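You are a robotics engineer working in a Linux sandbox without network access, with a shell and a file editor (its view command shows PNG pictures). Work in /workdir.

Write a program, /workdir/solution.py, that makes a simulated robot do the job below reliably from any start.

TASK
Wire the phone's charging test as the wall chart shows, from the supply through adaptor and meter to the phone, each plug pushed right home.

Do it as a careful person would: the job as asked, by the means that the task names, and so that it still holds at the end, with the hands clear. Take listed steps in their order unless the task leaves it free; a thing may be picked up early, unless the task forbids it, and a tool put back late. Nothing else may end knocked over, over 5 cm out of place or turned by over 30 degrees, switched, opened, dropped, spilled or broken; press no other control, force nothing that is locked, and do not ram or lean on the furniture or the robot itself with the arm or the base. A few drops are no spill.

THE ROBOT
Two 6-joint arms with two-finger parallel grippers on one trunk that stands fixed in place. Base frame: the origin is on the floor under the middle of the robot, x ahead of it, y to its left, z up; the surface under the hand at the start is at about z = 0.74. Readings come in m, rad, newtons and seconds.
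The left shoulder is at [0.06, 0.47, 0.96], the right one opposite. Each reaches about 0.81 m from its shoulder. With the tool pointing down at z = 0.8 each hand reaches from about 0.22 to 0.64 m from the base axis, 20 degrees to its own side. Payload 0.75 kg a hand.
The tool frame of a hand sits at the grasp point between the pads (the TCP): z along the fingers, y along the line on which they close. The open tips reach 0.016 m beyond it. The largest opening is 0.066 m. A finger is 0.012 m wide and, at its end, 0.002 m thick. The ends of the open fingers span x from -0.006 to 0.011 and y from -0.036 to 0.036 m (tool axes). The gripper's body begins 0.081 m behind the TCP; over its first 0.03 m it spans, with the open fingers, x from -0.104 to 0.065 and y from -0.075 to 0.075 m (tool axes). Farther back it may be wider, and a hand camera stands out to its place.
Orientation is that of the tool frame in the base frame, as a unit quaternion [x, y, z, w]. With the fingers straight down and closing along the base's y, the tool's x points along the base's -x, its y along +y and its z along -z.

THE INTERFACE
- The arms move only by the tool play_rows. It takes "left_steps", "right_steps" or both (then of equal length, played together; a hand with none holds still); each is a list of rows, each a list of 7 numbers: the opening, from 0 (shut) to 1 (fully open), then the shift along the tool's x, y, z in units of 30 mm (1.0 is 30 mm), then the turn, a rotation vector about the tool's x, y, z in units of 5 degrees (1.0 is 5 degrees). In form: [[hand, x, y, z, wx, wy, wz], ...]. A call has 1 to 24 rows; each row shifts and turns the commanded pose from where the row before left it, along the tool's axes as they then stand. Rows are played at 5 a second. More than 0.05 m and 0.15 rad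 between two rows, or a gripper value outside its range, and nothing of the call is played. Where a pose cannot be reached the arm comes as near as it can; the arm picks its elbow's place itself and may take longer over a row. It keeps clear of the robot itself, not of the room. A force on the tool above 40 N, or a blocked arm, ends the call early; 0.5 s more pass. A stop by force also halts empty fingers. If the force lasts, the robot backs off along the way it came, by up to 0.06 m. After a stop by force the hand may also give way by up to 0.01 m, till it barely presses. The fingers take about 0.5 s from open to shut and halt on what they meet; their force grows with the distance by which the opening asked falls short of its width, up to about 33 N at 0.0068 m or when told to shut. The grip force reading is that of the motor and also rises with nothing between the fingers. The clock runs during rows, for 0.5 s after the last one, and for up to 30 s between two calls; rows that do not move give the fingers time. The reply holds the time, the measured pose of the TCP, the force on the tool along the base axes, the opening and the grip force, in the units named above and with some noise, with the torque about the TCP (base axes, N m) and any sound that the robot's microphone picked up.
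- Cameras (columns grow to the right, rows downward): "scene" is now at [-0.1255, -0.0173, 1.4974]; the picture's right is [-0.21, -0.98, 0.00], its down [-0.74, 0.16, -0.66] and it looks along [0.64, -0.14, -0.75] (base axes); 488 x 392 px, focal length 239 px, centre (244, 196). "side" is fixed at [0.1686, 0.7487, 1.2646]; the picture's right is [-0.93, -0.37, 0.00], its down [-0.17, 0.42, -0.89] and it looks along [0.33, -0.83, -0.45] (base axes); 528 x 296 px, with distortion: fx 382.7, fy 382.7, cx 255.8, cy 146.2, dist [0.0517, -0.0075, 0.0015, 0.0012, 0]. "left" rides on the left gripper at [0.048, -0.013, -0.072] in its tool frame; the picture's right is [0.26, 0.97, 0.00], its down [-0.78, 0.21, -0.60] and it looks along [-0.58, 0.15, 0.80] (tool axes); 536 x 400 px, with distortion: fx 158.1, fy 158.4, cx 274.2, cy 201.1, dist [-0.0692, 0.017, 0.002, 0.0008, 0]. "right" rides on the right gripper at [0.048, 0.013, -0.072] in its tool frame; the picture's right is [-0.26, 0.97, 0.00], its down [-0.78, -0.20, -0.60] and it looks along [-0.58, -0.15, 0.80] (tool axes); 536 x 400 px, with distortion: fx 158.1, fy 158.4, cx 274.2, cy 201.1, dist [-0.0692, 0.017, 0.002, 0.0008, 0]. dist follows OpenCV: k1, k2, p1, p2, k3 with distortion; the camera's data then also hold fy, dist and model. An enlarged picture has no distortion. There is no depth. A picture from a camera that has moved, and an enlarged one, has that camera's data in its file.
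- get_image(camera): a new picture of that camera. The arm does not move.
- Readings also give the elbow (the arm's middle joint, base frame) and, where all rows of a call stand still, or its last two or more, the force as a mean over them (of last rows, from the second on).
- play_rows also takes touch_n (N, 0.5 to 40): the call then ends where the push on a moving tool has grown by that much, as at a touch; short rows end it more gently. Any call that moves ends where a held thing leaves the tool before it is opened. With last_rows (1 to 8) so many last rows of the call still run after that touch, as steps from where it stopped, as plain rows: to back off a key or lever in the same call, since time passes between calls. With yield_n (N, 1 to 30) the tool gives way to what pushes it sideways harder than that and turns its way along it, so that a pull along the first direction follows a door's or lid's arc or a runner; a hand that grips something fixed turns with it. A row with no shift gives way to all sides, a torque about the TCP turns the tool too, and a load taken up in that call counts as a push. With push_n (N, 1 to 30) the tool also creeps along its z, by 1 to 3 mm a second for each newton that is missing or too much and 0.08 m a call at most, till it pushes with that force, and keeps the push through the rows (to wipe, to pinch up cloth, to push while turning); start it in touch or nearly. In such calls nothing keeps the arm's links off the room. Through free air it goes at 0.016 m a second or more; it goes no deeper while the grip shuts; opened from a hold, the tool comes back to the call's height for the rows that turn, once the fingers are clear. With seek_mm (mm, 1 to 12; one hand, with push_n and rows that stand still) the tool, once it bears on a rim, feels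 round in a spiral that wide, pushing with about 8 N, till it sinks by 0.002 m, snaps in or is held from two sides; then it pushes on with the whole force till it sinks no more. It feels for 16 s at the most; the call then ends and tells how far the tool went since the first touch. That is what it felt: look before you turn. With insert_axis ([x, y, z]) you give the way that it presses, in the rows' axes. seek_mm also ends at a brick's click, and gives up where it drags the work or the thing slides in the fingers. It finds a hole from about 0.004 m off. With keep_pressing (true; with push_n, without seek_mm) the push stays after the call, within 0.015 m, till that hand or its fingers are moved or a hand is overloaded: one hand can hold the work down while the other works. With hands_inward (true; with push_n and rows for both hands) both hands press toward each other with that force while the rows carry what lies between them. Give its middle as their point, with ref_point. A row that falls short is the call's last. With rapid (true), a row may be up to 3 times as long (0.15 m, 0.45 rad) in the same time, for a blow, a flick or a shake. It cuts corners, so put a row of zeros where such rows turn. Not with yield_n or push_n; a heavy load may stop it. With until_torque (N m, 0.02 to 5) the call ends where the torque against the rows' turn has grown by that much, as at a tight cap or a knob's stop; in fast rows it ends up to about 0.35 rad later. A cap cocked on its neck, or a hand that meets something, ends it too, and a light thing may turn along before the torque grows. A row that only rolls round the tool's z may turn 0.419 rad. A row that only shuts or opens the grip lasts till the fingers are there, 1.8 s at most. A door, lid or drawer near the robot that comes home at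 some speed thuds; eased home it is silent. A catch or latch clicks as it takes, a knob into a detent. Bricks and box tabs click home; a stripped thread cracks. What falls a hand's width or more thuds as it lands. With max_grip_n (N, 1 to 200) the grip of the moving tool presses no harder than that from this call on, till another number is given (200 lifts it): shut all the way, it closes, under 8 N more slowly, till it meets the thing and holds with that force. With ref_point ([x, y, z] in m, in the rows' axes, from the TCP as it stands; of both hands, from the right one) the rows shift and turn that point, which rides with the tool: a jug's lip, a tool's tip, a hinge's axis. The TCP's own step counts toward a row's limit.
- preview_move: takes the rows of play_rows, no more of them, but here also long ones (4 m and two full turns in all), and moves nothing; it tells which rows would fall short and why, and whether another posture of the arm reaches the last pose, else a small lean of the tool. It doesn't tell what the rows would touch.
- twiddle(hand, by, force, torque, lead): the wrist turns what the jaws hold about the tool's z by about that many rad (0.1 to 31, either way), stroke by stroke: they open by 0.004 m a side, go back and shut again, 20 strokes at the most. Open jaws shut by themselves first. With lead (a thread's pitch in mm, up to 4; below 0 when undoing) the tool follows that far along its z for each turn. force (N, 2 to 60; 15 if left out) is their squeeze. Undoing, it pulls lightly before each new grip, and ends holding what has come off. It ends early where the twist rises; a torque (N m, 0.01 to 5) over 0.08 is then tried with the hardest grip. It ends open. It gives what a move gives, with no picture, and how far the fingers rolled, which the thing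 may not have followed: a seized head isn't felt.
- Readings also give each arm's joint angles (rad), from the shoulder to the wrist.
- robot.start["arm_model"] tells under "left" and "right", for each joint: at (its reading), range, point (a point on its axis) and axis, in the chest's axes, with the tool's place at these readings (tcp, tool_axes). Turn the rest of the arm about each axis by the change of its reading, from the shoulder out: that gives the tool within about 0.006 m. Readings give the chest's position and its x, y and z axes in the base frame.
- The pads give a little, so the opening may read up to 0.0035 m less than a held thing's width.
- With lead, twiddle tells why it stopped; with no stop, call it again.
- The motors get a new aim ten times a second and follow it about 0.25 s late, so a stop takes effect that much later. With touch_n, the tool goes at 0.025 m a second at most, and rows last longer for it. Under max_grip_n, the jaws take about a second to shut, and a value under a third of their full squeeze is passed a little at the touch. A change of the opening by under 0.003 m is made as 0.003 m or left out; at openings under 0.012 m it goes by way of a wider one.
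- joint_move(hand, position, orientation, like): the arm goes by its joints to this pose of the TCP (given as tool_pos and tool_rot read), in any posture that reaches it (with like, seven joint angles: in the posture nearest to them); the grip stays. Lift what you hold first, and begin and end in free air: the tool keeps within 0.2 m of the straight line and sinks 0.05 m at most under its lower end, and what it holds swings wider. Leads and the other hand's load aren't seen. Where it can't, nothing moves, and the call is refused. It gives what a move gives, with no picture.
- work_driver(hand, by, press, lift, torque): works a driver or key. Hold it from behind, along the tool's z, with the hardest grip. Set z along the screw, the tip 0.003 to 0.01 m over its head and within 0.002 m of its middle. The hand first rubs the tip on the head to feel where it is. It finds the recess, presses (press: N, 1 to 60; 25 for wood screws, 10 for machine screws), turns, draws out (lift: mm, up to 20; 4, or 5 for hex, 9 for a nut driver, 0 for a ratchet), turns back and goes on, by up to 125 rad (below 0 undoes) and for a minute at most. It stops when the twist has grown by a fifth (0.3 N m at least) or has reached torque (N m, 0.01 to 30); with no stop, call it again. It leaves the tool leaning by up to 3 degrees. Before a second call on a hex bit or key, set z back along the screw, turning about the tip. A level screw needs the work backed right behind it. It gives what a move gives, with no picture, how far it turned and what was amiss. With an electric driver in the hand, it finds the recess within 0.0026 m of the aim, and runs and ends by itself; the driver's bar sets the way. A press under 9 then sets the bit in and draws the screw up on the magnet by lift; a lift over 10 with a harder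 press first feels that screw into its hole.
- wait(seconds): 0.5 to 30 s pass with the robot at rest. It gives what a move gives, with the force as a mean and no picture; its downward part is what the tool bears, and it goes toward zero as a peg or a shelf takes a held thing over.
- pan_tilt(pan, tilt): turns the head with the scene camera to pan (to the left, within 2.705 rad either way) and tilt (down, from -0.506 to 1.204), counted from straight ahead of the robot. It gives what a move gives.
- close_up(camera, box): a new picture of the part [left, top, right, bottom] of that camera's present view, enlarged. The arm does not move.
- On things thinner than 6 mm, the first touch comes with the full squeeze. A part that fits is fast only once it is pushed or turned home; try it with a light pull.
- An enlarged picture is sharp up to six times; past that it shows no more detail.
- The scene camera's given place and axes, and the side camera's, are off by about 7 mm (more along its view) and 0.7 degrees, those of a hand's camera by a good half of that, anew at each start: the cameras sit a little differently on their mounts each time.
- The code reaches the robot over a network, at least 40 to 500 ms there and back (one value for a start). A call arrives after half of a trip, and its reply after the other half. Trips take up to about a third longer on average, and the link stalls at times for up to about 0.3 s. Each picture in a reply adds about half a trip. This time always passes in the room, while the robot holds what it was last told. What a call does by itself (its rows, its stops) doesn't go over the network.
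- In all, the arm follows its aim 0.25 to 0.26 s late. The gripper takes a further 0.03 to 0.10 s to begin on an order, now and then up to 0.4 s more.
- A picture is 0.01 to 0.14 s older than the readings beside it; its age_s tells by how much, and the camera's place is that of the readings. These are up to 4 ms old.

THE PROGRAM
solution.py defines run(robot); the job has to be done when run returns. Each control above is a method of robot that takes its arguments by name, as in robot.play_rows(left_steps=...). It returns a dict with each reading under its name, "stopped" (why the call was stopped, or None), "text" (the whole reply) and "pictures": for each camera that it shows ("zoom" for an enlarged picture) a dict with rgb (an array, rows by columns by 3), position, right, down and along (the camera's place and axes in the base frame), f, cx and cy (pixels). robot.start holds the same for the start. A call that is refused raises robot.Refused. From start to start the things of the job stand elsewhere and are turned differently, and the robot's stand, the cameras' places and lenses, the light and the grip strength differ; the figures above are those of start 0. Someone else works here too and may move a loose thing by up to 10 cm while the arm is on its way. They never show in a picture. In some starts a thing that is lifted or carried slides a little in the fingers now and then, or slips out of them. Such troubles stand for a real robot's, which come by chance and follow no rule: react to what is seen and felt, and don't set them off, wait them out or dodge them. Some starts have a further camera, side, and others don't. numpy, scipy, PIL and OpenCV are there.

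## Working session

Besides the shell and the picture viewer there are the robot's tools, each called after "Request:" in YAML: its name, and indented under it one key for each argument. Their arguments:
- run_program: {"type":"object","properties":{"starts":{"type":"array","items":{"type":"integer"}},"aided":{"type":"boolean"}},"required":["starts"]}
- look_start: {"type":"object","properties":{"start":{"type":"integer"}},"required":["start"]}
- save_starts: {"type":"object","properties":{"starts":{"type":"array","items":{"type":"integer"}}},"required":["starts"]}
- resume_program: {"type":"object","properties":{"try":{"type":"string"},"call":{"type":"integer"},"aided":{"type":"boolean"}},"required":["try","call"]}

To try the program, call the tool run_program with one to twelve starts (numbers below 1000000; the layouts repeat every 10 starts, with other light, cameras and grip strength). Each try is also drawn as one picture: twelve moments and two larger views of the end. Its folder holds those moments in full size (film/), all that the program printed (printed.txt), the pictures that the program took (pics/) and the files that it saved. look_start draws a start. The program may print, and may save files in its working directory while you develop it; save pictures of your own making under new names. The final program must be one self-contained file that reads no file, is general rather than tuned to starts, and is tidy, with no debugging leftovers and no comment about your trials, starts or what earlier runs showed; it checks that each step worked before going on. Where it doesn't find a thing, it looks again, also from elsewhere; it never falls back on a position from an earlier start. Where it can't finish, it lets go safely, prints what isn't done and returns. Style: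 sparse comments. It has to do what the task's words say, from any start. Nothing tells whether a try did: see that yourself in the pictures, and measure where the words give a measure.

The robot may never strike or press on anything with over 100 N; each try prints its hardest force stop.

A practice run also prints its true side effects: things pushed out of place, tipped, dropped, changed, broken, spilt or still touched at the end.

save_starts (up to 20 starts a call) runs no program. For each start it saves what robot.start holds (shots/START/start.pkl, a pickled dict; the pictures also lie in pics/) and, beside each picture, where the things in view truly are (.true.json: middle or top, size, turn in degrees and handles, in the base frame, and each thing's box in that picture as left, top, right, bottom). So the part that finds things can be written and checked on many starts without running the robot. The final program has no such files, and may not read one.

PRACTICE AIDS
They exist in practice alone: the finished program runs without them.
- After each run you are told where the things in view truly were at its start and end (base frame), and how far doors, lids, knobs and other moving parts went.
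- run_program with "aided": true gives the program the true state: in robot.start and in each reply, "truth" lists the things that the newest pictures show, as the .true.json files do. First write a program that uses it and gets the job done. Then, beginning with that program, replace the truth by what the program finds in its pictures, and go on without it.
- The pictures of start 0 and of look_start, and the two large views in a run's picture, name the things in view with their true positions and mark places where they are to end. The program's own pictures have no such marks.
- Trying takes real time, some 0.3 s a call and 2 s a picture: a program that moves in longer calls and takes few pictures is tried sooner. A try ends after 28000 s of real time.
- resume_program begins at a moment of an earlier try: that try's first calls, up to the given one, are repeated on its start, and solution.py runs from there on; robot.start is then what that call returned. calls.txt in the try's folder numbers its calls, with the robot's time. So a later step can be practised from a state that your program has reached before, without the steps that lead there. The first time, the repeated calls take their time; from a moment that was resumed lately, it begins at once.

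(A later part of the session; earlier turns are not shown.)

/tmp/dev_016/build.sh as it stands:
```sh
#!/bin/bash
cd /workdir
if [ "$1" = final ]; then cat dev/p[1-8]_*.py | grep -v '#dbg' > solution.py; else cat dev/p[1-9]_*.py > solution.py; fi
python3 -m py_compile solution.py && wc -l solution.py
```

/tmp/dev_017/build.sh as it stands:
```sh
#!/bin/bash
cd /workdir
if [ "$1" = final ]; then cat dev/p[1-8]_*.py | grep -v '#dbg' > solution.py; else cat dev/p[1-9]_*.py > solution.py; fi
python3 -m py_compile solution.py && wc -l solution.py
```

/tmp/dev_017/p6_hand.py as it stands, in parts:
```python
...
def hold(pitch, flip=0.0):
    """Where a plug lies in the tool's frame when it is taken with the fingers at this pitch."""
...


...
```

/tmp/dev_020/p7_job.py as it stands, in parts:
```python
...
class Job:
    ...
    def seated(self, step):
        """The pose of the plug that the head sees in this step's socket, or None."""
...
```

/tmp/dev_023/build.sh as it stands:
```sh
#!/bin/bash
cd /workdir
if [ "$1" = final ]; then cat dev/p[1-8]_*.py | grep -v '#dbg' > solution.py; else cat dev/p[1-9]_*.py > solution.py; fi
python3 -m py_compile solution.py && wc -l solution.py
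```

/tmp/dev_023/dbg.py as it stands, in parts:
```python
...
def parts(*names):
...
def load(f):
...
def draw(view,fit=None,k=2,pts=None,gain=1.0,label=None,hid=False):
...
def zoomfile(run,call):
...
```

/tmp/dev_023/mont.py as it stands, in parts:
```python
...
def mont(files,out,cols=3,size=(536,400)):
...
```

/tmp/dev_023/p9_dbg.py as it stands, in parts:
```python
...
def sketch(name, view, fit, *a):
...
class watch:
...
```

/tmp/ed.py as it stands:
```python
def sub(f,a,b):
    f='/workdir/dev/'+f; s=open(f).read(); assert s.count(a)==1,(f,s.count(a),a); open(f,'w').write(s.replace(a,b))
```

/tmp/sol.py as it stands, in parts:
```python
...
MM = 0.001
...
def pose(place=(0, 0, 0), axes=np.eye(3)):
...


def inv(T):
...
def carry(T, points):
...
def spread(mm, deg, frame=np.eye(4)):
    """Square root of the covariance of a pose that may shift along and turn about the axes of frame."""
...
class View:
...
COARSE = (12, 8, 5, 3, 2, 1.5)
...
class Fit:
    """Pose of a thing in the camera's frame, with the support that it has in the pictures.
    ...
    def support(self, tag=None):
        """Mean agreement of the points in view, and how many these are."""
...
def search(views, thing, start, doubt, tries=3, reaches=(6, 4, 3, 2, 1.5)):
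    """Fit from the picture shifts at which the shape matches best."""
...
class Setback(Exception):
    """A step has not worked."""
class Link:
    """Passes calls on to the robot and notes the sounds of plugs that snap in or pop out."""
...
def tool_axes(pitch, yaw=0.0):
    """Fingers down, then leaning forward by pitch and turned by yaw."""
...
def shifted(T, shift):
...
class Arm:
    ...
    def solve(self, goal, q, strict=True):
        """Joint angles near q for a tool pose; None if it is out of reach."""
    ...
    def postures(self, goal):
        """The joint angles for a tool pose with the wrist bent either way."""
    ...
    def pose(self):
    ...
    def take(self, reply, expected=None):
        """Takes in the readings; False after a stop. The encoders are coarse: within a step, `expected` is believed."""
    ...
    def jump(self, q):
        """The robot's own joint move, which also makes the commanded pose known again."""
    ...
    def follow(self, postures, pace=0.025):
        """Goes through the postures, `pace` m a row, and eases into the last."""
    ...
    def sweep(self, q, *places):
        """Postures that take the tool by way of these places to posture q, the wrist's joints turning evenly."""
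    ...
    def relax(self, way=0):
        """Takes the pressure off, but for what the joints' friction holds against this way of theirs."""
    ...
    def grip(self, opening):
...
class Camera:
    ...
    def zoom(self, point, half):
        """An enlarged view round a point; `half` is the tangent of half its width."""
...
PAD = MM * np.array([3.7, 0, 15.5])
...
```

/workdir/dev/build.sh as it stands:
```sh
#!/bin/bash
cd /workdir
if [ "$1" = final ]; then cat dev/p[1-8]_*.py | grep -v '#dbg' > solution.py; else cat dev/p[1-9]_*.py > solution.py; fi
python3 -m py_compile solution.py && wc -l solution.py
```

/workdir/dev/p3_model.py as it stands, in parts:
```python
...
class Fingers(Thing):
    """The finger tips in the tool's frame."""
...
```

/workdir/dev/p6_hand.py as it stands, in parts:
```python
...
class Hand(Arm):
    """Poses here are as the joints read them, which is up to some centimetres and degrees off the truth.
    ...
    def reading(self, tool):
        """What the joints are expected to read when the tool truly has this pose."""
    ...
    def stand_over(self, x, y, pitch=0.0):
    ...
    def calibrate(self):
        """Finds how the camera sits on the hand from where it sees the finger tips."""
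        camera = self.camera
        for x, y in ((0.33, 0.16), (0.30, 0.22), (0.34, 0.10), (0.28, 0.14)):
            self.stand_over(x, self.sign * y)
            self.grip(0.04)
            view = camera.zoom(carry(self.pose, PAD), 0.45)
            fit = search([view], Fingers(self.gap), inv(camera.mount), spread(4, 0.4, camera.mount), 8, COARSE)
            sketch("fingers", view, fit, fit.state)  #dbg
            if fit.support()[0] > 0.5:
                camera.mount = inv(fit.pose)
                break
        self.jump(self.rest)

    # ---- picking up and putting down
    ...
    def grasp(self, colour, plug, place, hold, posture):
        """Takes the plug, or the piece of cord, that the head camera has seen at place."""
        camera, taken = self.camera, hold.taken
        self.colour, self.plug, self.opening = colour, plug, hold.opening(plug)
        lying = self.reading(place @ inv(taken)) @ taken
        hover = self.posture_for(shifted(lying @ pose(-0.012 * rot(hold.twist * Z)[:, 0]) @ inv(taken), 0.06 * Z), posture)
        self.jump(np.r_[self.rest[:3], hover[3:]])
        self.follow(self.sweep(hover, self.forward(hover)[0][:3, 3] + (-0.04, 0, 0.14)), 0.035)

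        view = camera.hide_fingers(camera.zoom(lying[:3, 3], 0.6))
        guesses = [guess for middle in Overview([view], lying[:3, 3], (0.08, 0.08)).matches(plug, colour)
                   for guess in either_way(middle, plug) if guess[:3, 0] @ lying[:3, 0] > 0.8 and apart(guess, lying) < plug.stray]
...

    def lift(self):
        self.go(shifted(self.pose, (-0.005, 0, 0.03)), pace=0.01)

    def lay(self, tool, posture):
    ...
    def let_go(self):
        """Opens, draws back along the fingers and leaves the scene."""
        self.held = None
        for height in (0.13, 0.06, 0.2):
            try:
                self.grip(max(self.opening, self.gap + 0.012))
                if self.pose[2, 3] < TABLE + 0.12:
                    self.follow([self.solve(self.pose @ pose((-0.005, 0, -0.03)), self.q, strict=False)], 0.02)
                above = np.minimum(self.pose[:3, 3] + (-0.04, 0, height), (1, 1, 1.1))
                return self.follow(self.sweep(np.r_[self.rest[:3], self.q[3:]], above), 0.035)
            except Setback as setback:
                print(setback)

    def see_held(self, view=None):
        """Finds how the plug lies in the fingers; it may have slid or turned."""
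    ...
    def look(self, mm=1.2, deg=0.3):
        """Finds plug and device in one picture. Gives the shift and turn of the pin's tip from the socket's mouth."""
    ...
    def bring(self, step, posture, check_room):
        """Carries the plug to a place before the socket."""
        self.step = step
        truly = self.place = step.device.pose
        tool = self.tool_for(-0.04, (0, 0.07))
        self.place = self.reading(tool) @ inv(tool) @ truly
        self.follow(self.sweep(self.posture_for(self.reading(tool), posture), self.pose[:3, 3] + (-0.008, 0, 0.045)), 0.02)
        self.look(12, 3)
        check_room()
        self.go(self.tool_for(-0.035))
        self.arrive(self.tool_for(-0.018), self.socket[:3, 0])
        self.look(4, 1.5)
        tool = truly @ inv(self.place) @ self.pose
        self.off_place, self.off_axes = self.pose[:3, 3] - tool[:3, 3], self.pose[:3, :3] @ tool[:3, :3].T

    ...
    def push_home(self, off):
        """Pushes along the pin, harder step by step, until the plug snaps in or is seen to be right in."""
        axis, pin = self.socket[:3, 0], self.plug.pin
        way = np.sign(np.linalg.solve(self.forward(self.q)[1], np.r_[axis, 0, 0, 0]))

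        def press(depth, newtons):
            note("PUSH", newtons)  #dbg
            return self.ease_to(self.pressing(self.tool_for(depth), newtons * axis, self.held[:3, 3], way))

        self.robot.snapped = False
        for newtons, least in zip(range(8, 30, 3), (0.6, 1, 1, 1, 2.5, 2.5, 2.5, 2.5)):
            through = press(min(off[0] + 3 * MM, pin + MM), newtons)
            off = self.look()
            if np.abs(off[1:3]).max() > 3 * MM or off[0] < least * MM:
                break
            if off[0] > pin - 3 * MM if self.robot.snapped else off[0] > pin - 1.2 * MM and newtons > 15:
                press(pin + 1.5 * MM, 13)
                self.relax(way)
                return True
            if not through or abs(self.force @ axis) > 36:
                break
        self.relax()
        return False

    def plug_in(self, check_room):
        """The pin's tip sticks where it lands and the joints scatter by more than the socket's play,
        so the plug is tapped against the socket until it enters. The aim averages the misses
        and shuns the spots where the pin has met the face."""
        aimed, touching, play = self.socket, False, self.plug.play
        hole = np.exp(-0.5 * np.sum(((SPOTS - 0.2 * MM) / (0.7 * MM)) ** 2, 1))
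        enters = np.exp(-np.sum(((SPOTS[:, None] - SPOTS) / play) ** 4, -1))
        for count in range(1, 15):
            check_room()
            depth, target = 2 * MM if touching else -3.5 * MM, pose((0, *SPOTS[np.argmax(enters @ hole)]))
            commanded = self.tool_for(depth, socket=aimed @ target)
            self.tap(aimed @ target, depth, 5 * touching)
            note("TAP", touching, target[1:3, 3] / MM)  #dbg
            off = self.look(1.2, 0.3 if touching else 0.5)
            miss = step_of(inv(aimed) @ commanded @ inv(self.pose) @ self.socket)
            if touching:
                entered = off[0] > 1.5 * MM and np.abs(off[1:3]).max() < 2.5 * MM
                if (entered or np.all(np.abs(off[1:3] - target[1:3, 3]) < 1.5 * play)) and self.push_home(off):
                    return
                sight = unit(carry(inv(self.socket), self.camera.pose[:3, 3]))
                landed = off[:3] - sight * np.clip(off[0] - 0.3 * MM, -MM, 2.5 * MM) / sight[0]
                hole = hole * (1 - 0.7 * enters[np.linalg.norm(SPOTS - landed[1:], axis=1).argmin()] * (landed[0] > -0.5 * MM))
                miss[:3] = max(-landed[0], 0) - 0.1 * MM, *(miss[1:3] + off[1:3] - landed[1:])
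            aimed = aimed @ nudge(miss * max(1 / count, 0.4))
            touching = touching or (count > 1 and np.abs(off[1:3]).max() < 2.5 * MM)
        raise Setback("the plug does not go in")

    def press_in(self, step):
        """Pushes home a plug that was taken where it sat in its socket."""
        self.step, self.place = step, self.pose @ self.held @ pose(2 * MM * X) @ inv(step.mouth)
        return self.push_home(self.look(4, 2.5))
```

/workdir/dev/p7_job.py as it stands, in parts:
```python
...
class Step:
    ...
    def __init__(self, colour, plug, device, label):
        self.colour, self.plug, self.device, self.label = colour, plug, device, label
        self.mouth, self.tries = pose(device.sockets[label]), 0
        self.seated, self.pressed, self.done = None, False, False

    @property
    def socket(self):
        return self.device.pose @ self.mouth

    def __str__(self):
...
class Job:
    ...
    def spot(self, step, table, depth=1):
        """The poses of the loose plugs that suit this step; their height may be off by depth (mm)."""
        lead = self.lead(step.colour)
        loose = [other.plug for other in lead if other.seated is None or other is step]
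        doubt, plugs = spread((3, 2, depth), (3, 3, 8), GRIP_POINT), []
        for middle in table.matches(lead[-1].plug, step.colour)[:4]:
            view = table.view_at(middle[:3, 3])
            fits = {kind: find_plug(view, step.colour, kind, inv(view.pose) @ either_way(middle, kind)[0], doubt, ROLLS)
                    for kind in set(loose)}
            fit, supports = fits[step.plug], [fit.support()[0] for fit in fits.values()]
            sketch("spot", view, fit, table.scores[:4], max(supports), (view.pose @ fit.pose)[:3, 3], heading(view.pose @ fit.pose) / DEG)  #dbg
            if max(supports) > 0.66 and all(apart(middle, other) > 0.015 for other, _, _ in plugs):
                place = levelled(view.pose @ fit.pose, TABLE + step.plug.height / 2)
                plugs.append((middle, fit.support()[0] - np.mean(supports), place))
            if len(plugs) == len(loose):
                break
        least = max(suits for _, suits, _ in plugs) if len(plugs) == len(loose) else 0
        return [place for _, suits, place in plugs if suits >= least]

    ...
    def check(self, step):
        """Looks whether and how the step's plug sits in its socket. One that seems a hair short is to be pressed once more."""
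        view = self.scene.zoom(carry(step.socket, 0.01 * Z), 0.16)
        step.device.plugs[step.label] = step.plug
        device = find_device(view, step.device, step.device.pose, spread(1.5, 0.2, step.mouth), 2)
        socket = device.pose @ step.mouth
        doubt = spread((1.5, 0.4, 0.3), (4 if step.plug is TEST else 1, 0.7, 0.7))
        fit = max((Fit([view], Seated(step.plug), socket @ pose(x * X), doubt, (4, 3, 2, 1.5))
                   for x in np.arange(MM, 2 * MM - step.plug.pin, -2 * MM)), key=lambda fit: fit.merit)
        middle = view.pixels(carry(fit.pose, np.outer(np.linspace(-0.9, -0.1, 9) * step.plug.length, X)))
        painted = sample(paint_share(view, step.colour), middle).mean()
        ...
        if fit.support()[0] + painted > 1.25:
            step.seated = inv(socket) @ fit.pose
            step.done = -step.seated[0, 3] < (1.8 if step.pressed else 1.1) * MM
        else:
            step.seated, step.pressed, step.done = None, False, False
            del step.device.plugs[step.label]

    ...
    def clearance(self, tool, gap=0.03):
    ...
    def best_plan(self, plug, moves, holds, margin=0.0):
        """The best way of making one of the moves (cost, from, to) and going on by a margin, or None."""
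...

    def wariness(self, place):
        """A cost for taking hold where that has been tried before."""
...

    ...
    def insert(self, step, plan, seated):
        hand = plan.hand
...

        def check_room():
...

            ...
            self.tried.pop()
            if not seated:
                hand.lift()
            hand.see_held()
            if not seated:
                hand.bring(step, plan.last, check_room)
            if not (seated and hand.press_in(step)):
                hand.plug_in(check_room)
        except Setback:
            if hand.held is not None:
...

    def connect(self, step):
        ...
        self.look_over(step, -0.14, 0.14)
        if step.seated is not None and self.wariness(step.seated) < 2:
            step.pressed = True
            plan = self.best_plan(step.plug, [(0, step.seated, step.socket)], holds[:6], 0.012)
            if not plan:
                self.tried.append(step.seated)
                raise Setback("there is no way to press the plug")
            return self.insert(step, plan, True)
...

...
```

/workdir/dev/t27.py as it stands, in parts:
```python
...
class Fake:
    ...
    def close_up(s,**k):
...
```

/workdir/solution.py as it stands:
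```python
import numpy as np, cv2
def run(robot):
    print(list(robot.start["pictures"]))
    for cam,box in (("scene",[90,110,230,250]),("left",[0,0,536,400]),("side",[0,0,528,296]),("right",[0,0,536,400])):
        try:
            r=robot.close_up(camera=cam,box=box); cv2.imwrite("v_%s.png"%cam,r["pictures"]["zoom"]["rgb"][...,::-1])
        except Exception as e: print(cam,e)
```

View /tmp/m.png

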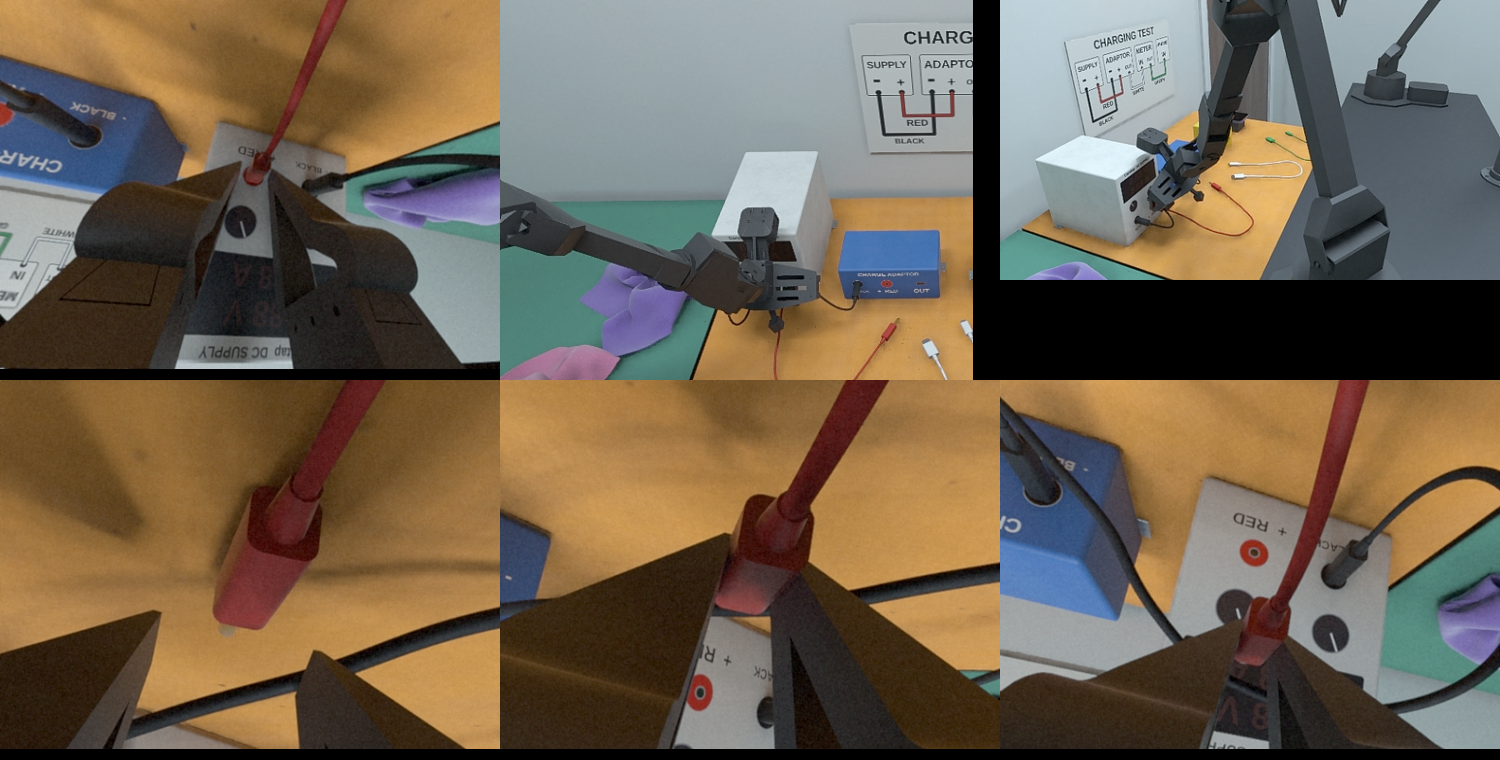

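```bash
cd /workdir; cat > /tmp/e2.py <<'EOF'
exec(open('/tmp/ed.py').read())
# seat as a gap
sub('p7_job.py','''        self.seated, self.pressed, self.done = None, False, False

    @property
    def socket(self):
        return self.device.pose @ self.mouth
''','''        self.short, self.presses, self.done = None, 0, False

    @property
    def socket(self):
        return self.device.pose @ self.mouth

    @property
    def seat(self):
        return self.socket @ pose(-self.short * X)
''')
sub('p7_job.py','if other.seated is None or other is step','if other.short is None or other is step')
sub('p7_job.py','''            step.seated = inv(socket) @ fit.pose
            step.done = -step.seated[0, 3] < (1.8 if step.pressed else 1.1) * MM
        else:
            step.seated, step.pressed, step.done = None, False, False
''','''            step.short = -(inv(socket) @ fit.pose)[0, 3]
            step.done = step.short < (1.8 if step.presses else 1.1) * MM
        else:
            step.short, step.presses, step.done = None, 0, False
''')
sub('p7_job.py','''        """Looks whether and how the step's plug sits in its socket. One that seems a hair short is to be pressed once more."""
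''','''        """Measures how far the step's plug is short of home. One that seems a hair short is to be pressed once more."""
''')
sub('p7_job.py','''            if not seated:
                hand.lift()
            hand.see_held()
            if not seated:
                hand.bring(step, plan.last, check_room)
            if not (seated and hand.press_in(step)):
                hand.plug_in(check_room)
''','''            if seated:
                if not hand.press_in(step) and step.presses > 1:
                    raise Setback("the plug is jammed")
            else:
                hand.lift(self.room_behind(plan))
                hand.bring(step, plan.last, check_room)
                hand.plug_in(check_room)
''')
sub('p7_job.py','''        if step.seated is not None and self.wariness(step.seated) < 2:
            step.pressed = True
            plan = self.best_plan(step.plug, [(0, step.seated, step.socket)], holds[:6], 0.012)
            if not plan:
                self.tried.append(step.seated)
''','''        if step.short is not None and self.wariness(step.seat) < 3:
            step.presses += 1
            plan = self.best_plan(step.plug, [(0, step.seat, step.socket)], holds[:6], 0.012)
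            if not plan:
                self.tried.append(step.seat)
''')
sub('p7_job.py','''    def wariness(self, place):''','''    def room_behind(self, plan):
        """How far the plug can be drawn backward from where it lies."""
        for back in (0.035, 0.025, 0.015):
            tool = plan.lying @ pose(-back * X) @ inv(plan.hold.held)
            if self.clearance(tool) > 0.015 and plan.hand.solve(plan.hand.reading(tool), plan.first) is not None:
                return back
        return 0.0

    def wariness(self, place):''')
sub('p6_hand.py','''    def lift(self):
        self.go(shifted(self.pose, (-0.005, 0, 0.03)), pace=0.01)
''','''    def lift(self, back=0.0):
        """Draws the plug back, so that it does not scoop up a cord that passes over its front, and raises it."""
        low = shifted(self.pose, back * (0.25 * Z - (self.pose @ self.held)[:3, 0]))
        self.follow(self.sweep(self.solve(shifted(low, (-0.005, 0, 0.025)), self.q, strict=False), low[:3, 3]), 0.01)
''')
sub('p6_hand.py','''        self.step = step
        truly = self.place''','''        self.see_held()
        self.step = step
        truly = self.place''')
sub('p6_hand.py','''        """Pushes along the pin, harder step by step, until the plug snaps in or is seen to be right in."""
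''','''        """Pushes along the pin, harder step by step, until the plug snaps in or is seen to be right in.
        Gives the share of the pin that has entered."""
''')
sub('p6_hand.py','''            if np.abs(off[1:3]).max() > 3 * MM or off[0] < least * MM:
                break
            if off[0] > pin - 3 * MM if self.robot.snapped else off[0] > pin - 1.2 * MM and newtons > 15:
                press(pin + 1.5 * MM, 13)
                self.relax(way)
                return True
            if not through or abs(self.force @ axis) > 36:
                break
        self.relax()
        return False
''','''            depth = off[0] * (np.abs(off[1:3]).max() < 3.5 * MM)
            if off[0] > pin - 3 * MM if self.robot.snapped else depth > pin - 1.2 * MM and newtons > 15:
                press(pin + 1.5 * MM, 13)
                self.relax(way)
                return 1
            if depth < least * MM or not through or abs(self.force @ axis) > 35:
                break
        self.relax()
        return 1 if self.robot.snapped else min(depth / pin, 0.9)
''')
sub('p6_hand.py','''                if (entered or np.all(np.abs(off[1:3] - target[1:3, 3]) < 1.5 * play)) and self.push_home(off):
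''','''                # A plug that binds past half way is left in the socket, to be pressed with a fresh grip.
                if (entered or np.all(np.abs(off[1:3] - target[1:3, 3]) < 1.5 * play)) and self.push_home(off) > 0.5:
''')
sub('p6_hand.py','''        self.step, self.place = step, self.pose @ self.held @ pose(2 * MM * X) @ inv(step.mouth)
        return self.push_home(self.look(4, 2.5))
''','''        self.see_held()
        self.step, self.place = step, self.pose @ self.held @ pose(step.short * X) @ inv(step.mouth)
        return self.push_home(self.look(1.2, 2.5)) == 1
''')
EOF
python3 /tmp/e2.py; dev/build.sh; grep -n "fingers" runs/02[013]_*/log.txt | grep '#' | cut -c1-140 | awk '{print $1,$4,$5,$6,$7,$8,$9,$10,$11}' | sed 's/runs.//;s/.log.txt//' | column -c 200
```

```text
1741 solution.pybash: column: command not found
```

Request:
save_starts:
  starts: [26]

```text
shots/26: start.pkl, pics/000_scene.true.json, pics/000_right.true.json, pics/000_left.true.json, pics/000_side.true.json
```

```bash
cd /workdir; grep -n " fingers " runs/02[013]_*/log.txt | grep '#' | sed 's/runs.//;s/.log.txt:[0-9]*://;s/fingers//' | cut -c1-100
```

```text
020_start14[11] #5  (0.824 131) [1.09 0.84 -0.64 -0.08 0.19 0.21]
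020_start14[15] #6  (0.815 149) [0.449 -0.371 0.458 0.050 0.408 -0.010]
020_start15[11] #5  (0.873 144) [0.89 -0.76 -0.96 -0.00 -0.34 0.30]
020_start15[15] #6  (0.868 151) [-0.48 -0.08 1.24 -0.23 -0.44 0.51]
020_start17[11] #5  (0.8 142) [0.59 0.60 0.96 0.17 0.01 0.17]
020_start17[15] #6  (0.805 147) [-0.50 0.35 1.48 0.29 0.11 0.46]
020_start19[11] #5  (0.761 133) [-0.05 0.64 -1.33 0.53 -0.46 0.50]
020_start19[15] #6  (0.801 150) [0.273 -0.432 0.165 -0.181 0.105 -0.397]
021_start16[11] #5  (0.628 131) [-0.07 1.37 -0.54 -0.00 1.85 -2.23]
021_start16[15] #6  (0.84 123) [0.07 0.92 -2.42 -0.58 0.09 -1.35]
021_start18[11] #5  (0.769 153) [0.30 -0.64 2.48 -0.41 -1.27 0.42]
021_start18[15] #6  (0.786 152) [0.06 -0.70 0.25 -0.35 1.26 -0.24]
021_start20[11] #5  (0.832 135) [-0.22 0.56 -1.05 0.21 -0.71 -0.81]
021_start20[15] #6  (0.89 134) [-0.75 1.36 0.45 0.32 0.38 1.98]
021_start21[11] #5  (0.7 138) [0.92 0.05 -1.04 0.43 -0.08 0.12]
021_start21[15] #6  (0.862 144) [-0.19 0.53 0.29 0.32 0.66 -1.50]
021_start22[11] #5  (0.742 135) [-0.67 -0.70 -2.75 -0.07 -1.11 -0.12]
021_start22[15] #6  (0.763 138) [-0.081 0.719 -0.539 0.088 -0.041 0.577]
021_start23[11] #5  (0.785 135) [-0.287 0.751 -0.618 0.156 0.121 0.199]
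021_start23[15] #6  (0.83 137) [0.08 -0.90 -2.83 0.89 1.35 -1.07]
023_start23[11] #5  (0.783 135) [-0.286 0.751 -0.619 0.156 0.120 0.199]
023_start23[15] #6  (0.83 137) [0.09 -0.90 -2.83 0.88 1.35 -1.07]
023_start24[11] #5  (0.78 149) [-0.25 -1.24 -0.88 0.20 -0.10 0.37]
023_start24[15] #6  (0.791 135) [0.05 0.60 -1.38 0.05 0.01 0.78]
023_start25[11] #5  (0.847 149) [0.50 -0.30 1.19 -0.05 0.69 -0.10]
023_start25[15] #6  (0.885 134) [-0.64 0.61 -0.76 -0.63 -1.13 -0.62]
023_start26[11] #5  (0.652 140) [-0.27 0.83 0.21 -0.42 -0.29 0.29]
023_start26[15] #6  (0.821 145) [-0.77 -0.04 -0.15 -0.19 1.46 -0.45]
023_start27[11] #5  (0.82 144) [-0.13 0.25 0.26 -0.96 -0.26 -0.63]
023_start27[15] #6  (0.835 150) [-0.40 -0.83 -0.61 0.07 0.53 -0.20]
023_start28[11] #5  (0.77 134) [1.33 0.71 -0.54 0.78 -0.79 -0.49]
023_start28[15] #6  (0.845 133) [0.76 0.81 -1.11 0.61 0.25 -0.28]
```

```bash
cd /workdir; cat > dev/t30.py <<'EOF'
import sys; sys.path.insert(0,'/workdir/dev')
from dbg import *
G=parts(1,2,3,4,5,6,7); globals().update(G)
from multiprocessing import Pool
def one(a):
    run,n,side=a
    m=[c for c in pickle.load(open(run+'/moves.pkl','rb')) if c['n']==n-1][0]
    p=load(zoomfile(run,n)); view=View(p)
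    mount=inv(pose(m['tool_pos'],Rotation.from_quat(m['tool_rot']).as_matrix()))@view.pose
    F=Fingers(float(m['opening']))
    old=search([view],F,inv(mount),spread(4,0.4,mount),8,COARSE)
    fits=[search([view],F,inv(mount@pose(z*MM*Z)),spread(4,0.4,mount),4,COARSE) for z in (0,-8,8,-16,16)]
    new=max(fits,key=lambda f:f.merit)
    new=Fit([view],F,new.pose,spread(3,0.1,mount),(3,2,1.5))
    d=lambda f:(inv(mount)@inv(f.pose))[:3,3]/MM
    tip=lambda f:carry(f.pose,PAD)/MM
    return '%s %s %.2f %s | %.2f %s | tip change %s | %s'%(run[-11:],side[0],old.support()[0],d(old).round(1),new.support()[0],d(new).round(1),(tip(new)-tip(old)).round(1),' '.join('%.2f'%f.support()[0] for f in fits)),draw(view,new,1,gain=1.5)
jobs=[(r,n,s) for r in sorted(glob.glob('runs/02[013]_*')) for n,s in ((11,'left'),(15,'right'))]
with Pool(2) as p: O=p.map(one,jobs)
for t,_ in O: print(t)
mont([im for t,im in O if float(t.split()[2])<0.765],'/tmp/m.png',3,(536,400))
EOF
python3 dev/t30.py
```

```text
020_start14 l 0.82 [-4.  -3.4  2.4] | 0.82 [-4.  -3.4  2.4] | tip change [ 0.  0. -0.] | 0.82 0.82 0.82 0.82 0.82
020_start14 r 0.82 [-2.2  1.3 -1.7] | 0.82 [-2.2  1.3 -1.7] | tip change [0. 0. 0.] | 0.82 0.82 0.82 0.81 0.66
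020_start15 l 0.87 [-2.8  3.4  3.4] | 0.87 [-2.8  3.4  3.4] | tip change [ 0.  0. -0.] | 0.87 0.87 0.87 0.87 0.73
020_start15 r 0.87 [ 2.1  0.5 -5.5] | 0.87 [ 2.1  0.5 -5.5] | tip change [ 0. -0.  0.] | 0.87 0.87 0.73 0.87 0.65
020_start17 l 0.80 [-2.4 -1.9 -3.4] | 0.80 [-2.4 -1.9 -3.4] | tip change [ 0. -0.  0.] | 0.80 0.80 0.80 0.80 0.47
020_start17 r 0.80 [ 2.5 -1.9 -5. ] | 0.80 [ 2.6 -1.9 -5. ] | tip change [ 0. -0.  0.] | 0.80 0.80 0.68 0.80 0.53
020_start19 l 0.76 [-0.  -2.9  5.6] | 0.76 [-0.1 -2.9  5.6] | tip change [ 0.  0. -0.] | 0.76 0.76 0.76 0.52 0.76
020_start19 r 0.80 [-1.1  2.  -0.5] | 0.80 [-1.1  2.  -0.5] | tip change [-0.  0.  0.] | 0.80 0.80 0.80 0.80 0.62
021_start16 l 0.63 [ 0.3 -5.5  1.8] | 0.68 [-2.3 -4.3 -4.3] | tip change [ 1.5 -1.4  6.1] | 0.63 0.68 0.63 0.68 0.45
021_start16 r 0.84 [-0.3 -3.8  9.4] | 0.84 [-0.2 -3.8  9.4] | tip change [-0.  0. -0.] | 0.84 0.84 0.84 0.60 0.84
021_start18 l 0.77 [-1.2  2.5 -9.9] | 0.77 [-1.2  2.6 -9.9] | tip change [-0. -0.  0.] | 0.77 0.77 0.59 0.77 0.57
021_start18 r 0.79 [-0.5  3.2 -0.9] | 0.79 [-0.5  3.2 -0.9] | tip change [-0.  0. -0.] | 0.79 0.79 0.79 0.78 0.66
021_start20 l 0.83 [ 0.5 -2.4  4.3] | 0.83 [ 0.4 -2.4  4.4] | tip change [-0.  0. -0.] | 0.83 0.83 0.83 0.83 0.83
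021_start20 r 0.89 [ 2.6 -5.9 -1.8] | 0.89 [ 2.6 -5.9 -1.8] | tip change [ 0.  0. -0.] | 0.89 0.89 0.89 0.89 0.56
021_start21 l 0.70 [-3.5 -1.1  4. ] | 0.70 [-3.5 -1.1  4. ] | tip change [ 0.  0. -0.] | 0.70 0.58 0.70 0.46 0.59
021_start21 r 0.86 [ 1.2 -2.3 -1. ] | 0.86 [ 1.2 -2.4 -1. ] | tip change [-0. -0. -0.] | 0.86 0.86 0.86 0.86 0.71
021_start22 l 0.74 [ 2.7  2.6 11.1] | 0.74 [ 2.7  2.6 11.1] | tip change [-0.  0. -0.] | 0.74 0.58 0.74 0.32 0.74
021_start22 r 0.76 [ 0.1 -2.8  1.8] | 0.76 [ 0.1 -2.8  1.8] | tip change [ 0.  0. -0.] | 0.76 0.76 0.76 0.76 0.58
021_start23 l 0.78 [ 0.8 -3.2  2.7] | 0.78 [ 0.8 -3.2  2.7] | tip change [ 0.  0. -0.] | 0.78 0.78 0.79 0.78 0.61
021_start23 r 0.83 [-0.8  3.7 12. ] | 0.83 [-0.7  3.7 12. ] | tip change [-0.  0. -0.] | 0.83 0.83 0.83 0.33 0.83
023_start23 l 0.78 [ 0.7 -3.2  2.7] | 0.78 [ 0.7 -3.2  2.7] | tip change [ 0.  0. -0.] | 0.78 0.78 0.78 0.78 0.61
023_start23 r 0.83 [-0.7  3.4 11.6] | 0.83 [-0.7  3.4 11.6] | tip change [-0.  0. -0.] | 0.83 0.83 0.83 0.36 0.83
023_start24 l 0.78 [1.  5.1 3.3] | 0.78 [1.  5.1 3.3] | tip change [ 0.  0. -0.] | 0.78 0.78 0.78 0.78 0.63
023_start24 r 0.79 [ 0.  -2.4  5.1] | 0.79 [ 0.  -2.4  5.1] | tip change [ 0.  0. -0.] | 0.79 0.79 0.79 0.61 0.79
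023_start25 l 0.85 [-2.   0.8 -4.4] | 0.85 [-2.   0.8 -4.4] | tip change [-0. -0.  0.] | 0.85 0.85 0.85 0.85 0.73
023_start25 r 0.89 [ 2.4 -2.6  3.6] | 0.89 [ 2.4 -2.6  3.6] | tip change [-0.  0. -0.] | 0.89 0.89 0.67 0.89 0.89
023_start26 l 0.65 [ 0.7 -3.1 -0.5] | 0.65 [ 0.7 -3.1 -0.4] | tip change [0. 0. 0.] | 0.65 0.65 0.65 0.65 0.59
023_start26 r 0.82 [ 3.1  0.4 -0.1] | 0.82 [ 3.2  0.4 -0. ] | tip change [-0.  0. -0.] | 0.82 0.82 0.82 0.82 0.66
023_start27 l 0.82 [ 0.6 -0.9 -0.7] | 0.82 [ 0.6 -0.9 -0.7] | tip change [-0.  0.  0.] | 0.82 0.82 0.82 0.82 0.64
023_start27 r 0.84 [1.3 3.4 2.2] | 0.84 [1.3 3.4 2.2] | tip change [ 0.  0. -0.] | 0.84 0.83 0.84 0.83 0.69
023_start28 l 0.77 [-5.  -2.8  2.1] | 0.77 [-5.  -2.8  2.1] | tip change [ 0.  0. -0.] | 0.77 0.77 0.77 0.49 0.59
023_start28 r 0.85 [-2.5 -3.1  4.5] | 0.85 [-2.4 -3.1  4.6] | tip change [-0.  0. -0.] | 0.85 0.85 0.85 0.84 0.85
```

View /tmp/m.png

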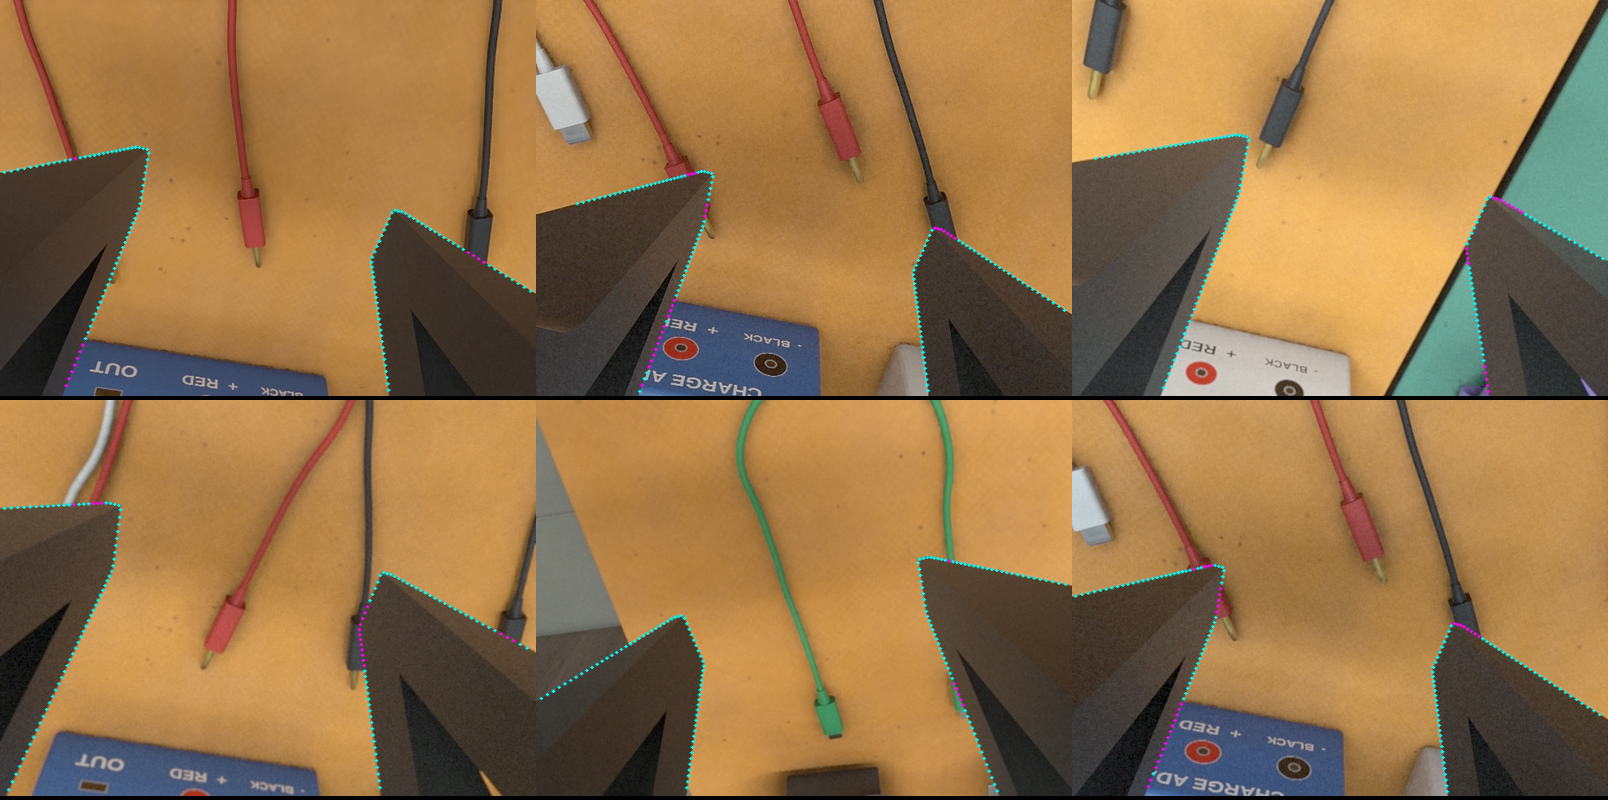

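```bash
cd /workdir; cat > /tmp/e3.py <<'EOF'
exec(open('/tmp/ed.py').read())
sub('p6_hand.py','''        camera = self.camera
        for x, y in ((0.33, 0.16), (0.30, 0.22), (0.34, 0.10), (0.28, 0.14)):
            self.stand_over(x, self.sign * y)
            self.grip(0.04)
            view = camera.zoom(carry(self.pose, PAD), 0.45)
            fit = search([view], Fingers(self.gap), inv(camera.mount), spread(4, 0.4, camera.mount), 8, COARSE)
            sketch("fingers", view, fit, fit.state)  #dbg
            if fit.support()[0] > 0.5:
                camera.mount = inv(fit.pose)
                break
        self.jump(self.rest)
''','''        camera, fits = self.camera, []
        for x, y in ((0.33, 0.16), (0.30, 0.13), (0.34, 0.10), (0.30, 0.20)):
            self.stand_over(x, self.sign * y)
            self.grip(0.04)
            view = camera.zoom(carry(self.pose, PAD), 0.45)
            fits += [search([view], Fingers(self.gap), inv(camera.mount @ pose(z * MM * Z)), spread(4, 0.4, camera.mount), 4, COARSE)
                     for z in (0, -8, 8)]
            fit = max(fits, key=lambda fit: fit.merit)
            sketch("fingers", view, fit, fit.state)  #dbg
            if fit.support()[0] > 0.74:
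                break
        self.jump(self.rest)
        if fit.support()[0] < 0.5:
            raise Setback("the %s camera does not see its fingers" % self.side)
        camera.mount = inv(fit.pose)
''')
EOF
python3 /tmp/e3.py; dev/build.sh; cat > /tmp/x4.py <<'EOF'


def run(robot):
    import pickle
    now = robot.start
    robot = watch(robot)
    robot.start = pickle.load(open('/workdir/shots/26/start.pkl', 'rb'))
    link = Link(robot)
    hand = Hand(link, "left")
    hand.take(now)
    hand.opening = hand.gap
    def show(name):
        print(name, hand.pose[:3, 3], hand.pose[:3, 2], hand.q, hand.force, link.popped)
        r = robot.close_up(camera="side", box=[20, 60, 300, 280]); a = r["pictures"]["zoom"]["rgb"][..., ::-1]
        cv2.imwrite("v_%s.png" % name, a)
    show("0")
    x, y, z = hand.pose[:3, 3]
    try:
        hand.go(pose((x - 0.03, y, 0.80), hand.pose[:3, :3]), pace=0.01); show("1")
        hand.go(pose((x - 0.07, y, 0.79), tool_axes(15 * DEG)), pace=0.01); show("2")
        hand.go(pose((x - 0.13, y, 0.80), tool_axes(5 * DEG)), pace=0.01); show("3")
        hand.go(pose((x - 0.15, y, 0.95), tool_axes(5 * DEG)), pace=0.015); show("4")
    except Setback as e:
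        print(e); show("5")
EOF
cat /tmp/x4.py >> solution.py
```

```text
1745 solution.py
```

Request:
resume_program:
  try: "023_start26"
  call: 136

```text
start 26: the program ran to its end; ended at 203 s after 7 calls; force stops 1, the hardest at 40 N; side effects: ts black lead is still touched; picture: runs/026_start26/film.png
truly, at the start (base frame, m): black lead middle [0.281, 0.224, 0.743]; black test plug middle [0.354, 0.321, 0.745], turned -56.0 degrees; black test plug middle [0.399, 0.254, 0.745], turned -56.0 degrees; red lead middle [0.292, 0.092, 0.743]; red test plug middle [0.363, 0.191, 0.745], turned -54.0 degrees; red test plug middle [0.41, 0.126, 0.745], turned -58.0 degrees; white lead middle [0.296, -0.016, 0.742]; white wide plug middle [0.377, 0.062, 0.744], turned -63.0 degrees; white narrow plug middle [0.415, 0.005, 0.744], turned -67.0 degrees; green lead middle [0.255, -0.158, 0.742]; green wide plug middle [0.371, -0.182, 0.744], turned -122.0 degrees; green narrow plug middle [0.329, -0.25, 0.744], turned -122.0 degrees
truly, at the end (base frame, m): black lead middle [0.378, 0.275, 0.829]; black test plug middle [0.469, 0.342, 0.782], turned -90.0 degrees; black test plug middle [0.468, 0.18, 0.782], turned -90.0 degrees; red lead middle [0.336, 0.235, 0.753]; red test plug middle [0.469, 0.292, 0.782], turned -90.0 degrees; red test plug middle [0.414, 0.123, 0.745], turned -117.0 degrees; white lead middle [0.296, -0.016, 0.742]; white wide plug middle [0.377, 0.062, 0.744], turned -63.0 degrees; white narrow plug middle [0.415, 0.005, 0.744], turned -67.0 degrees; green lead middle [0.255, -0.158, 0.742]; green wide plug middle [0.371, -0.182, 0.744], turned -122.0 degrees; green narrow plug middle [0.329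, -0.25, 0.744], turned -122.0 degrees; purple lens cloth middle [0.493, 0.54, 0.754], its own corners [[0.519, 0.574, 0.741], [0.48, 0.654, 0.741], [0.355, 0.55, 0.757], [0.473, 0.489, 0.741]], 44% lying open; pink polishing cloth middle [0.29, 0.606, 0.758], its own corners [[0.293, 0.525, 0.741], [0.229, 0.619, 0.741], [0.258, 0.717, 0.752], [0.335, 0.553, 0.741]], 38% lying open
0 [0.41 0.28 0.85] [ 0.66 -0.07 -0.75] [ 0.69  0.19  2.36  1.44 -0.37 -0.95] [-2.4 -0.8 -4.3] False
1 [0.39 0.27 0.81] [ 0.68 -0.08 -0.73] [ 0.76  0.3   2.44  1.08 -0.47 -0.48] [ 1.4 -0.4  4.8] False
2 [0.34 0.27 0.79] [ 0.26 -0.01 -0.96] [ 0.7   0.27  2.29  2.71 -0.41 -2.06] [-4.2  2.6 -0.1] False
out of the left hand's reach
5 [0.34 0.27 0.79] [ 0.26 -0.01 -0.96] [ 0.7   0.27  2.29  2.71 -0.41 -2.06] [-4.2  2.6 -0.1] False
```

```bash
cd /workdir; python3 - <<'EOF'
import sys; sys.path.insert(0,'dev')
from dbg import *
ims=[cv2.imread(f) for f in sorted(glob.glob('runs/026_start26/v_*.png'))][:3]
ims=[(255*(i/255.)**0.7).astype(np.uint8) for i in ims]
mont(ims,'/tmp/m.png',3,(528,415))
EOF
```

```text
(no output)
```

View /tmp/m.png

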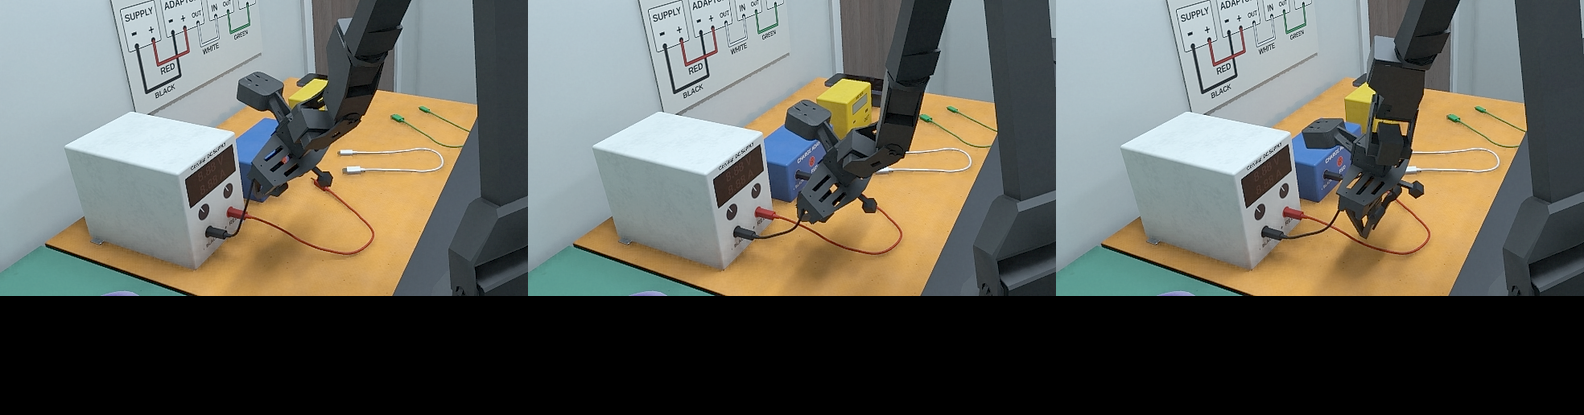

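```bash
cd /workdir; dev/build.sh; python3 - <<'EOF'
s=open('/tmp/x4.py').read()
a=s.index('        hand.go(pose((x - 0.03'); b=s.index('    except Setback')
s=s[:a]+'''        def via(pitch, *places):
            goal = pose(places[-1], tool_axes(pitch * DEG))
            q = min(hand.postures(goal), key=lambda q: np.abs(q - hand.q).max())
            hand.follow(hand.sweep(q, *places[:-1]), 0.012)
        R = hand.pose[:3, :3]
        hand.go(pose((x - 0.03, y, 0.785), R), pace=0.01); show("1")
        hand.go(pose((x - 0.08, y, 0.785), R), pace=0.01); show("2")
        hand.go(pose((x - 0.11, y, 0.79), R), pace=0.01); show("3")
        hand.go(pose((x - 0.11, y, 0.95), R), pace=0.015); show("4")
'''+s[b:]
s=s.replace('box=[20, 60, 300, 280]','box=[70, 100, 290, 250]')
open('/tmp/x4.py','w').write(s)
EOF
cat /tmp/x4.py >> solution.py
```

```text
1745 solution.py
```

Request:
resume_program:
  try: "023_start26"
  call: 136

```text
start 26: the program ran to its end; ended at 203 s after 9 calls; force stops 1, the hardest at 40 N; side effects: none; picture: runs/027_start26/film.png
truly, at the start (base frame, m): black lead middle [0.281, 0.224, 0.743]; black test plug middle [0.354, 0.321, 0.745], turned -56.0 degrees; black test plug middle [0.399, 0.254, 0.745], turned -56.0 degrees; red lead middle [0.292, 0.092, 0.743]; red test plug middle [0.363, 0.191, 0.745], turned -54.0 degrees; red test plug middle [0.41, 0.126, 0.745], turned -58.0 degrees; white lead middle [0.296, -0.016, 0.742]; white wide plug middle [0.377, 0.062, 0.744], turned -63.0 degrees; white narrow plug middle [0.415, 0.005, 0.744], turned -67.0 degrees; green lead middle [0.255, -0.158, 0.742]; green wide plug middle [0.371, -0.182, 0.744], turned -122.0 degrees; green narrow plug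 middle [0.329, -0.25, 0.744], turned -122.0 degrees
truly, at the end (base frame, m): black lead middle [0.366, 0.275, 0.812]; black test plug middle [0.469, 0.342, 0.782], turned -90.0 degrees; black test plug middle [0.468, 0.18, 0.782], turned -90.0 degrees; red lead middle [0.336, 0.235, 0.753]; red test plug middle [0.469, 0.292, 0.782], turned -90.0 degrees; red test plug middle [0.414, 0.123, 0.745], turned -117.0 degrees; white lead middle [0.296, -0.016, 0.742]; white wide plug middle [0.377, 0.062, 0.744], turned -63.0 degrees; white narrow plug middle [0.415, 0.005, 0.744], turned -67.0 degrees; green lead middle [0.255, -0.158, 0.742]; green wide plug middle [0.371, -0.182, 0.744], turned -122.0 degrees; green narrow plug middle [0.329, -0.25, 0.744], turned -122.0 degrees; pink polishing cloth middle [0.29, 0.606, 0.758], its own corners [[0.293, 0.525, 0.741], [0.229, 0.619, 0.741], [0.258, 0.717, 0.752], [0.335, 0.553, 0.741]], 38% lying open; purple lens cloth middle [0.493, 0.54, 0.754], its own corners [[0.519, 0.574, 0.741], [0.48, 0.654, 0.741], [0.355, 0.55, 0.757], [0.473, 0.489, 0.741]], 44% lying open
0 [0.41 0.28 0.85] [ 0.66 -0.07 -0.75] [ 0.69  0.19  2.36  1.44 -0.37 -0.95] [-2.4 -0.8 -4.3] False
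1 [0.39 0.27 0.79] [ 0.68 -0.08 -0.73] [ 0.75  0.36  2.43  0.99 -0.5  -0.38] [0.8 0.8 4.6] False
2 [0.33 0.27 0.79] [ 0.67 -0.07 -0.74] [ 0.91  0.32  2.56  1.08 -0.58 -0.31] [ 4.1 -4.1 -7.8] False
3 [0.3  0.27 0.79] [ 0.67 -0.08 -0.74] [ 1.03  0.29  2.62  1.16 -0.61 -0.29] [ 1.9 -6.  -9.1] False
4 [0.3  0.27 0.95] [ 0.67 -0.08 -0.74] [ 1.03 -0.33  2.48  2.2  -0.72 -1.55] [ 2.8 -0.3 -6.8] False
```

```bash
cd /workdir; cat > /tmp/e4.py <<'EOF'
exec(open('/tmp/ed.py').read())
sub('p6_hand.py','''        """Opens, draws back along the fingers and leaves the scene."""
        self.held = None
        for height in (0.13, 0.06, 0.2):
            try:
                self.grip(max(self.opening, self.gap + 0.012))
                if self.pose[2, 3] < TABLE + 0.12:
                    self.follow([self.solve(self.pose @ pose((-0.005, 0, -0.03)), self.q, strict=False)], 0.02)
                above = np.minimum(self.pose[:3, 3] + (-0.04, 0, height), (1, 1, 1.1))
''','''        """Opens, draws back along the fingers and leaves the scene. A cord that catches on the hand
        is shed by backing away low."""
        self.held = None
        for reach in (0, 0.32, 0.29):
            try:
                self.grip(max(self.opening, self.gap + 0.012))
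                x, _, z = self.pose[:3, 3]
                ways = [self.pose @ pose((-0.005, 0, -0.03))] * (z < TABLE + 0.12)
                if reach:
                    ways = [shifted(self.pose, (np.clip(reach - x, -back, 0), 0, TABLE + 0.05 - z)) for back in (0.03, 0.15)]
                for goal in ways:
                    self.follow([self.solve(goal, self.q, strict=False)], 0.015)
                above = np.minimum(self.pose[:3, 3] + (-0.04, 0, 0.13), (1, 1, 1.1))
''')
sub('p6_hand.py','''        camera, taken = self.camera, hold.taken
''','''        if np.abs(self.q - self.rest)[:3].max() > 0.2:
            raise Setback("the %s hand is caught" % self.side)
        camera, taken = self.camera, hold.taken
''')
EOF
python3 /tmp/e4.py; sed -i 's/\] \* (z < TABLE + 0.12)/] if z < TABLE + 0.12 else []/' dev/p6_hand.py; dev/build.sh; cp solution.py /tmp/sol_028.py
```

```text
1752 solution.py
```

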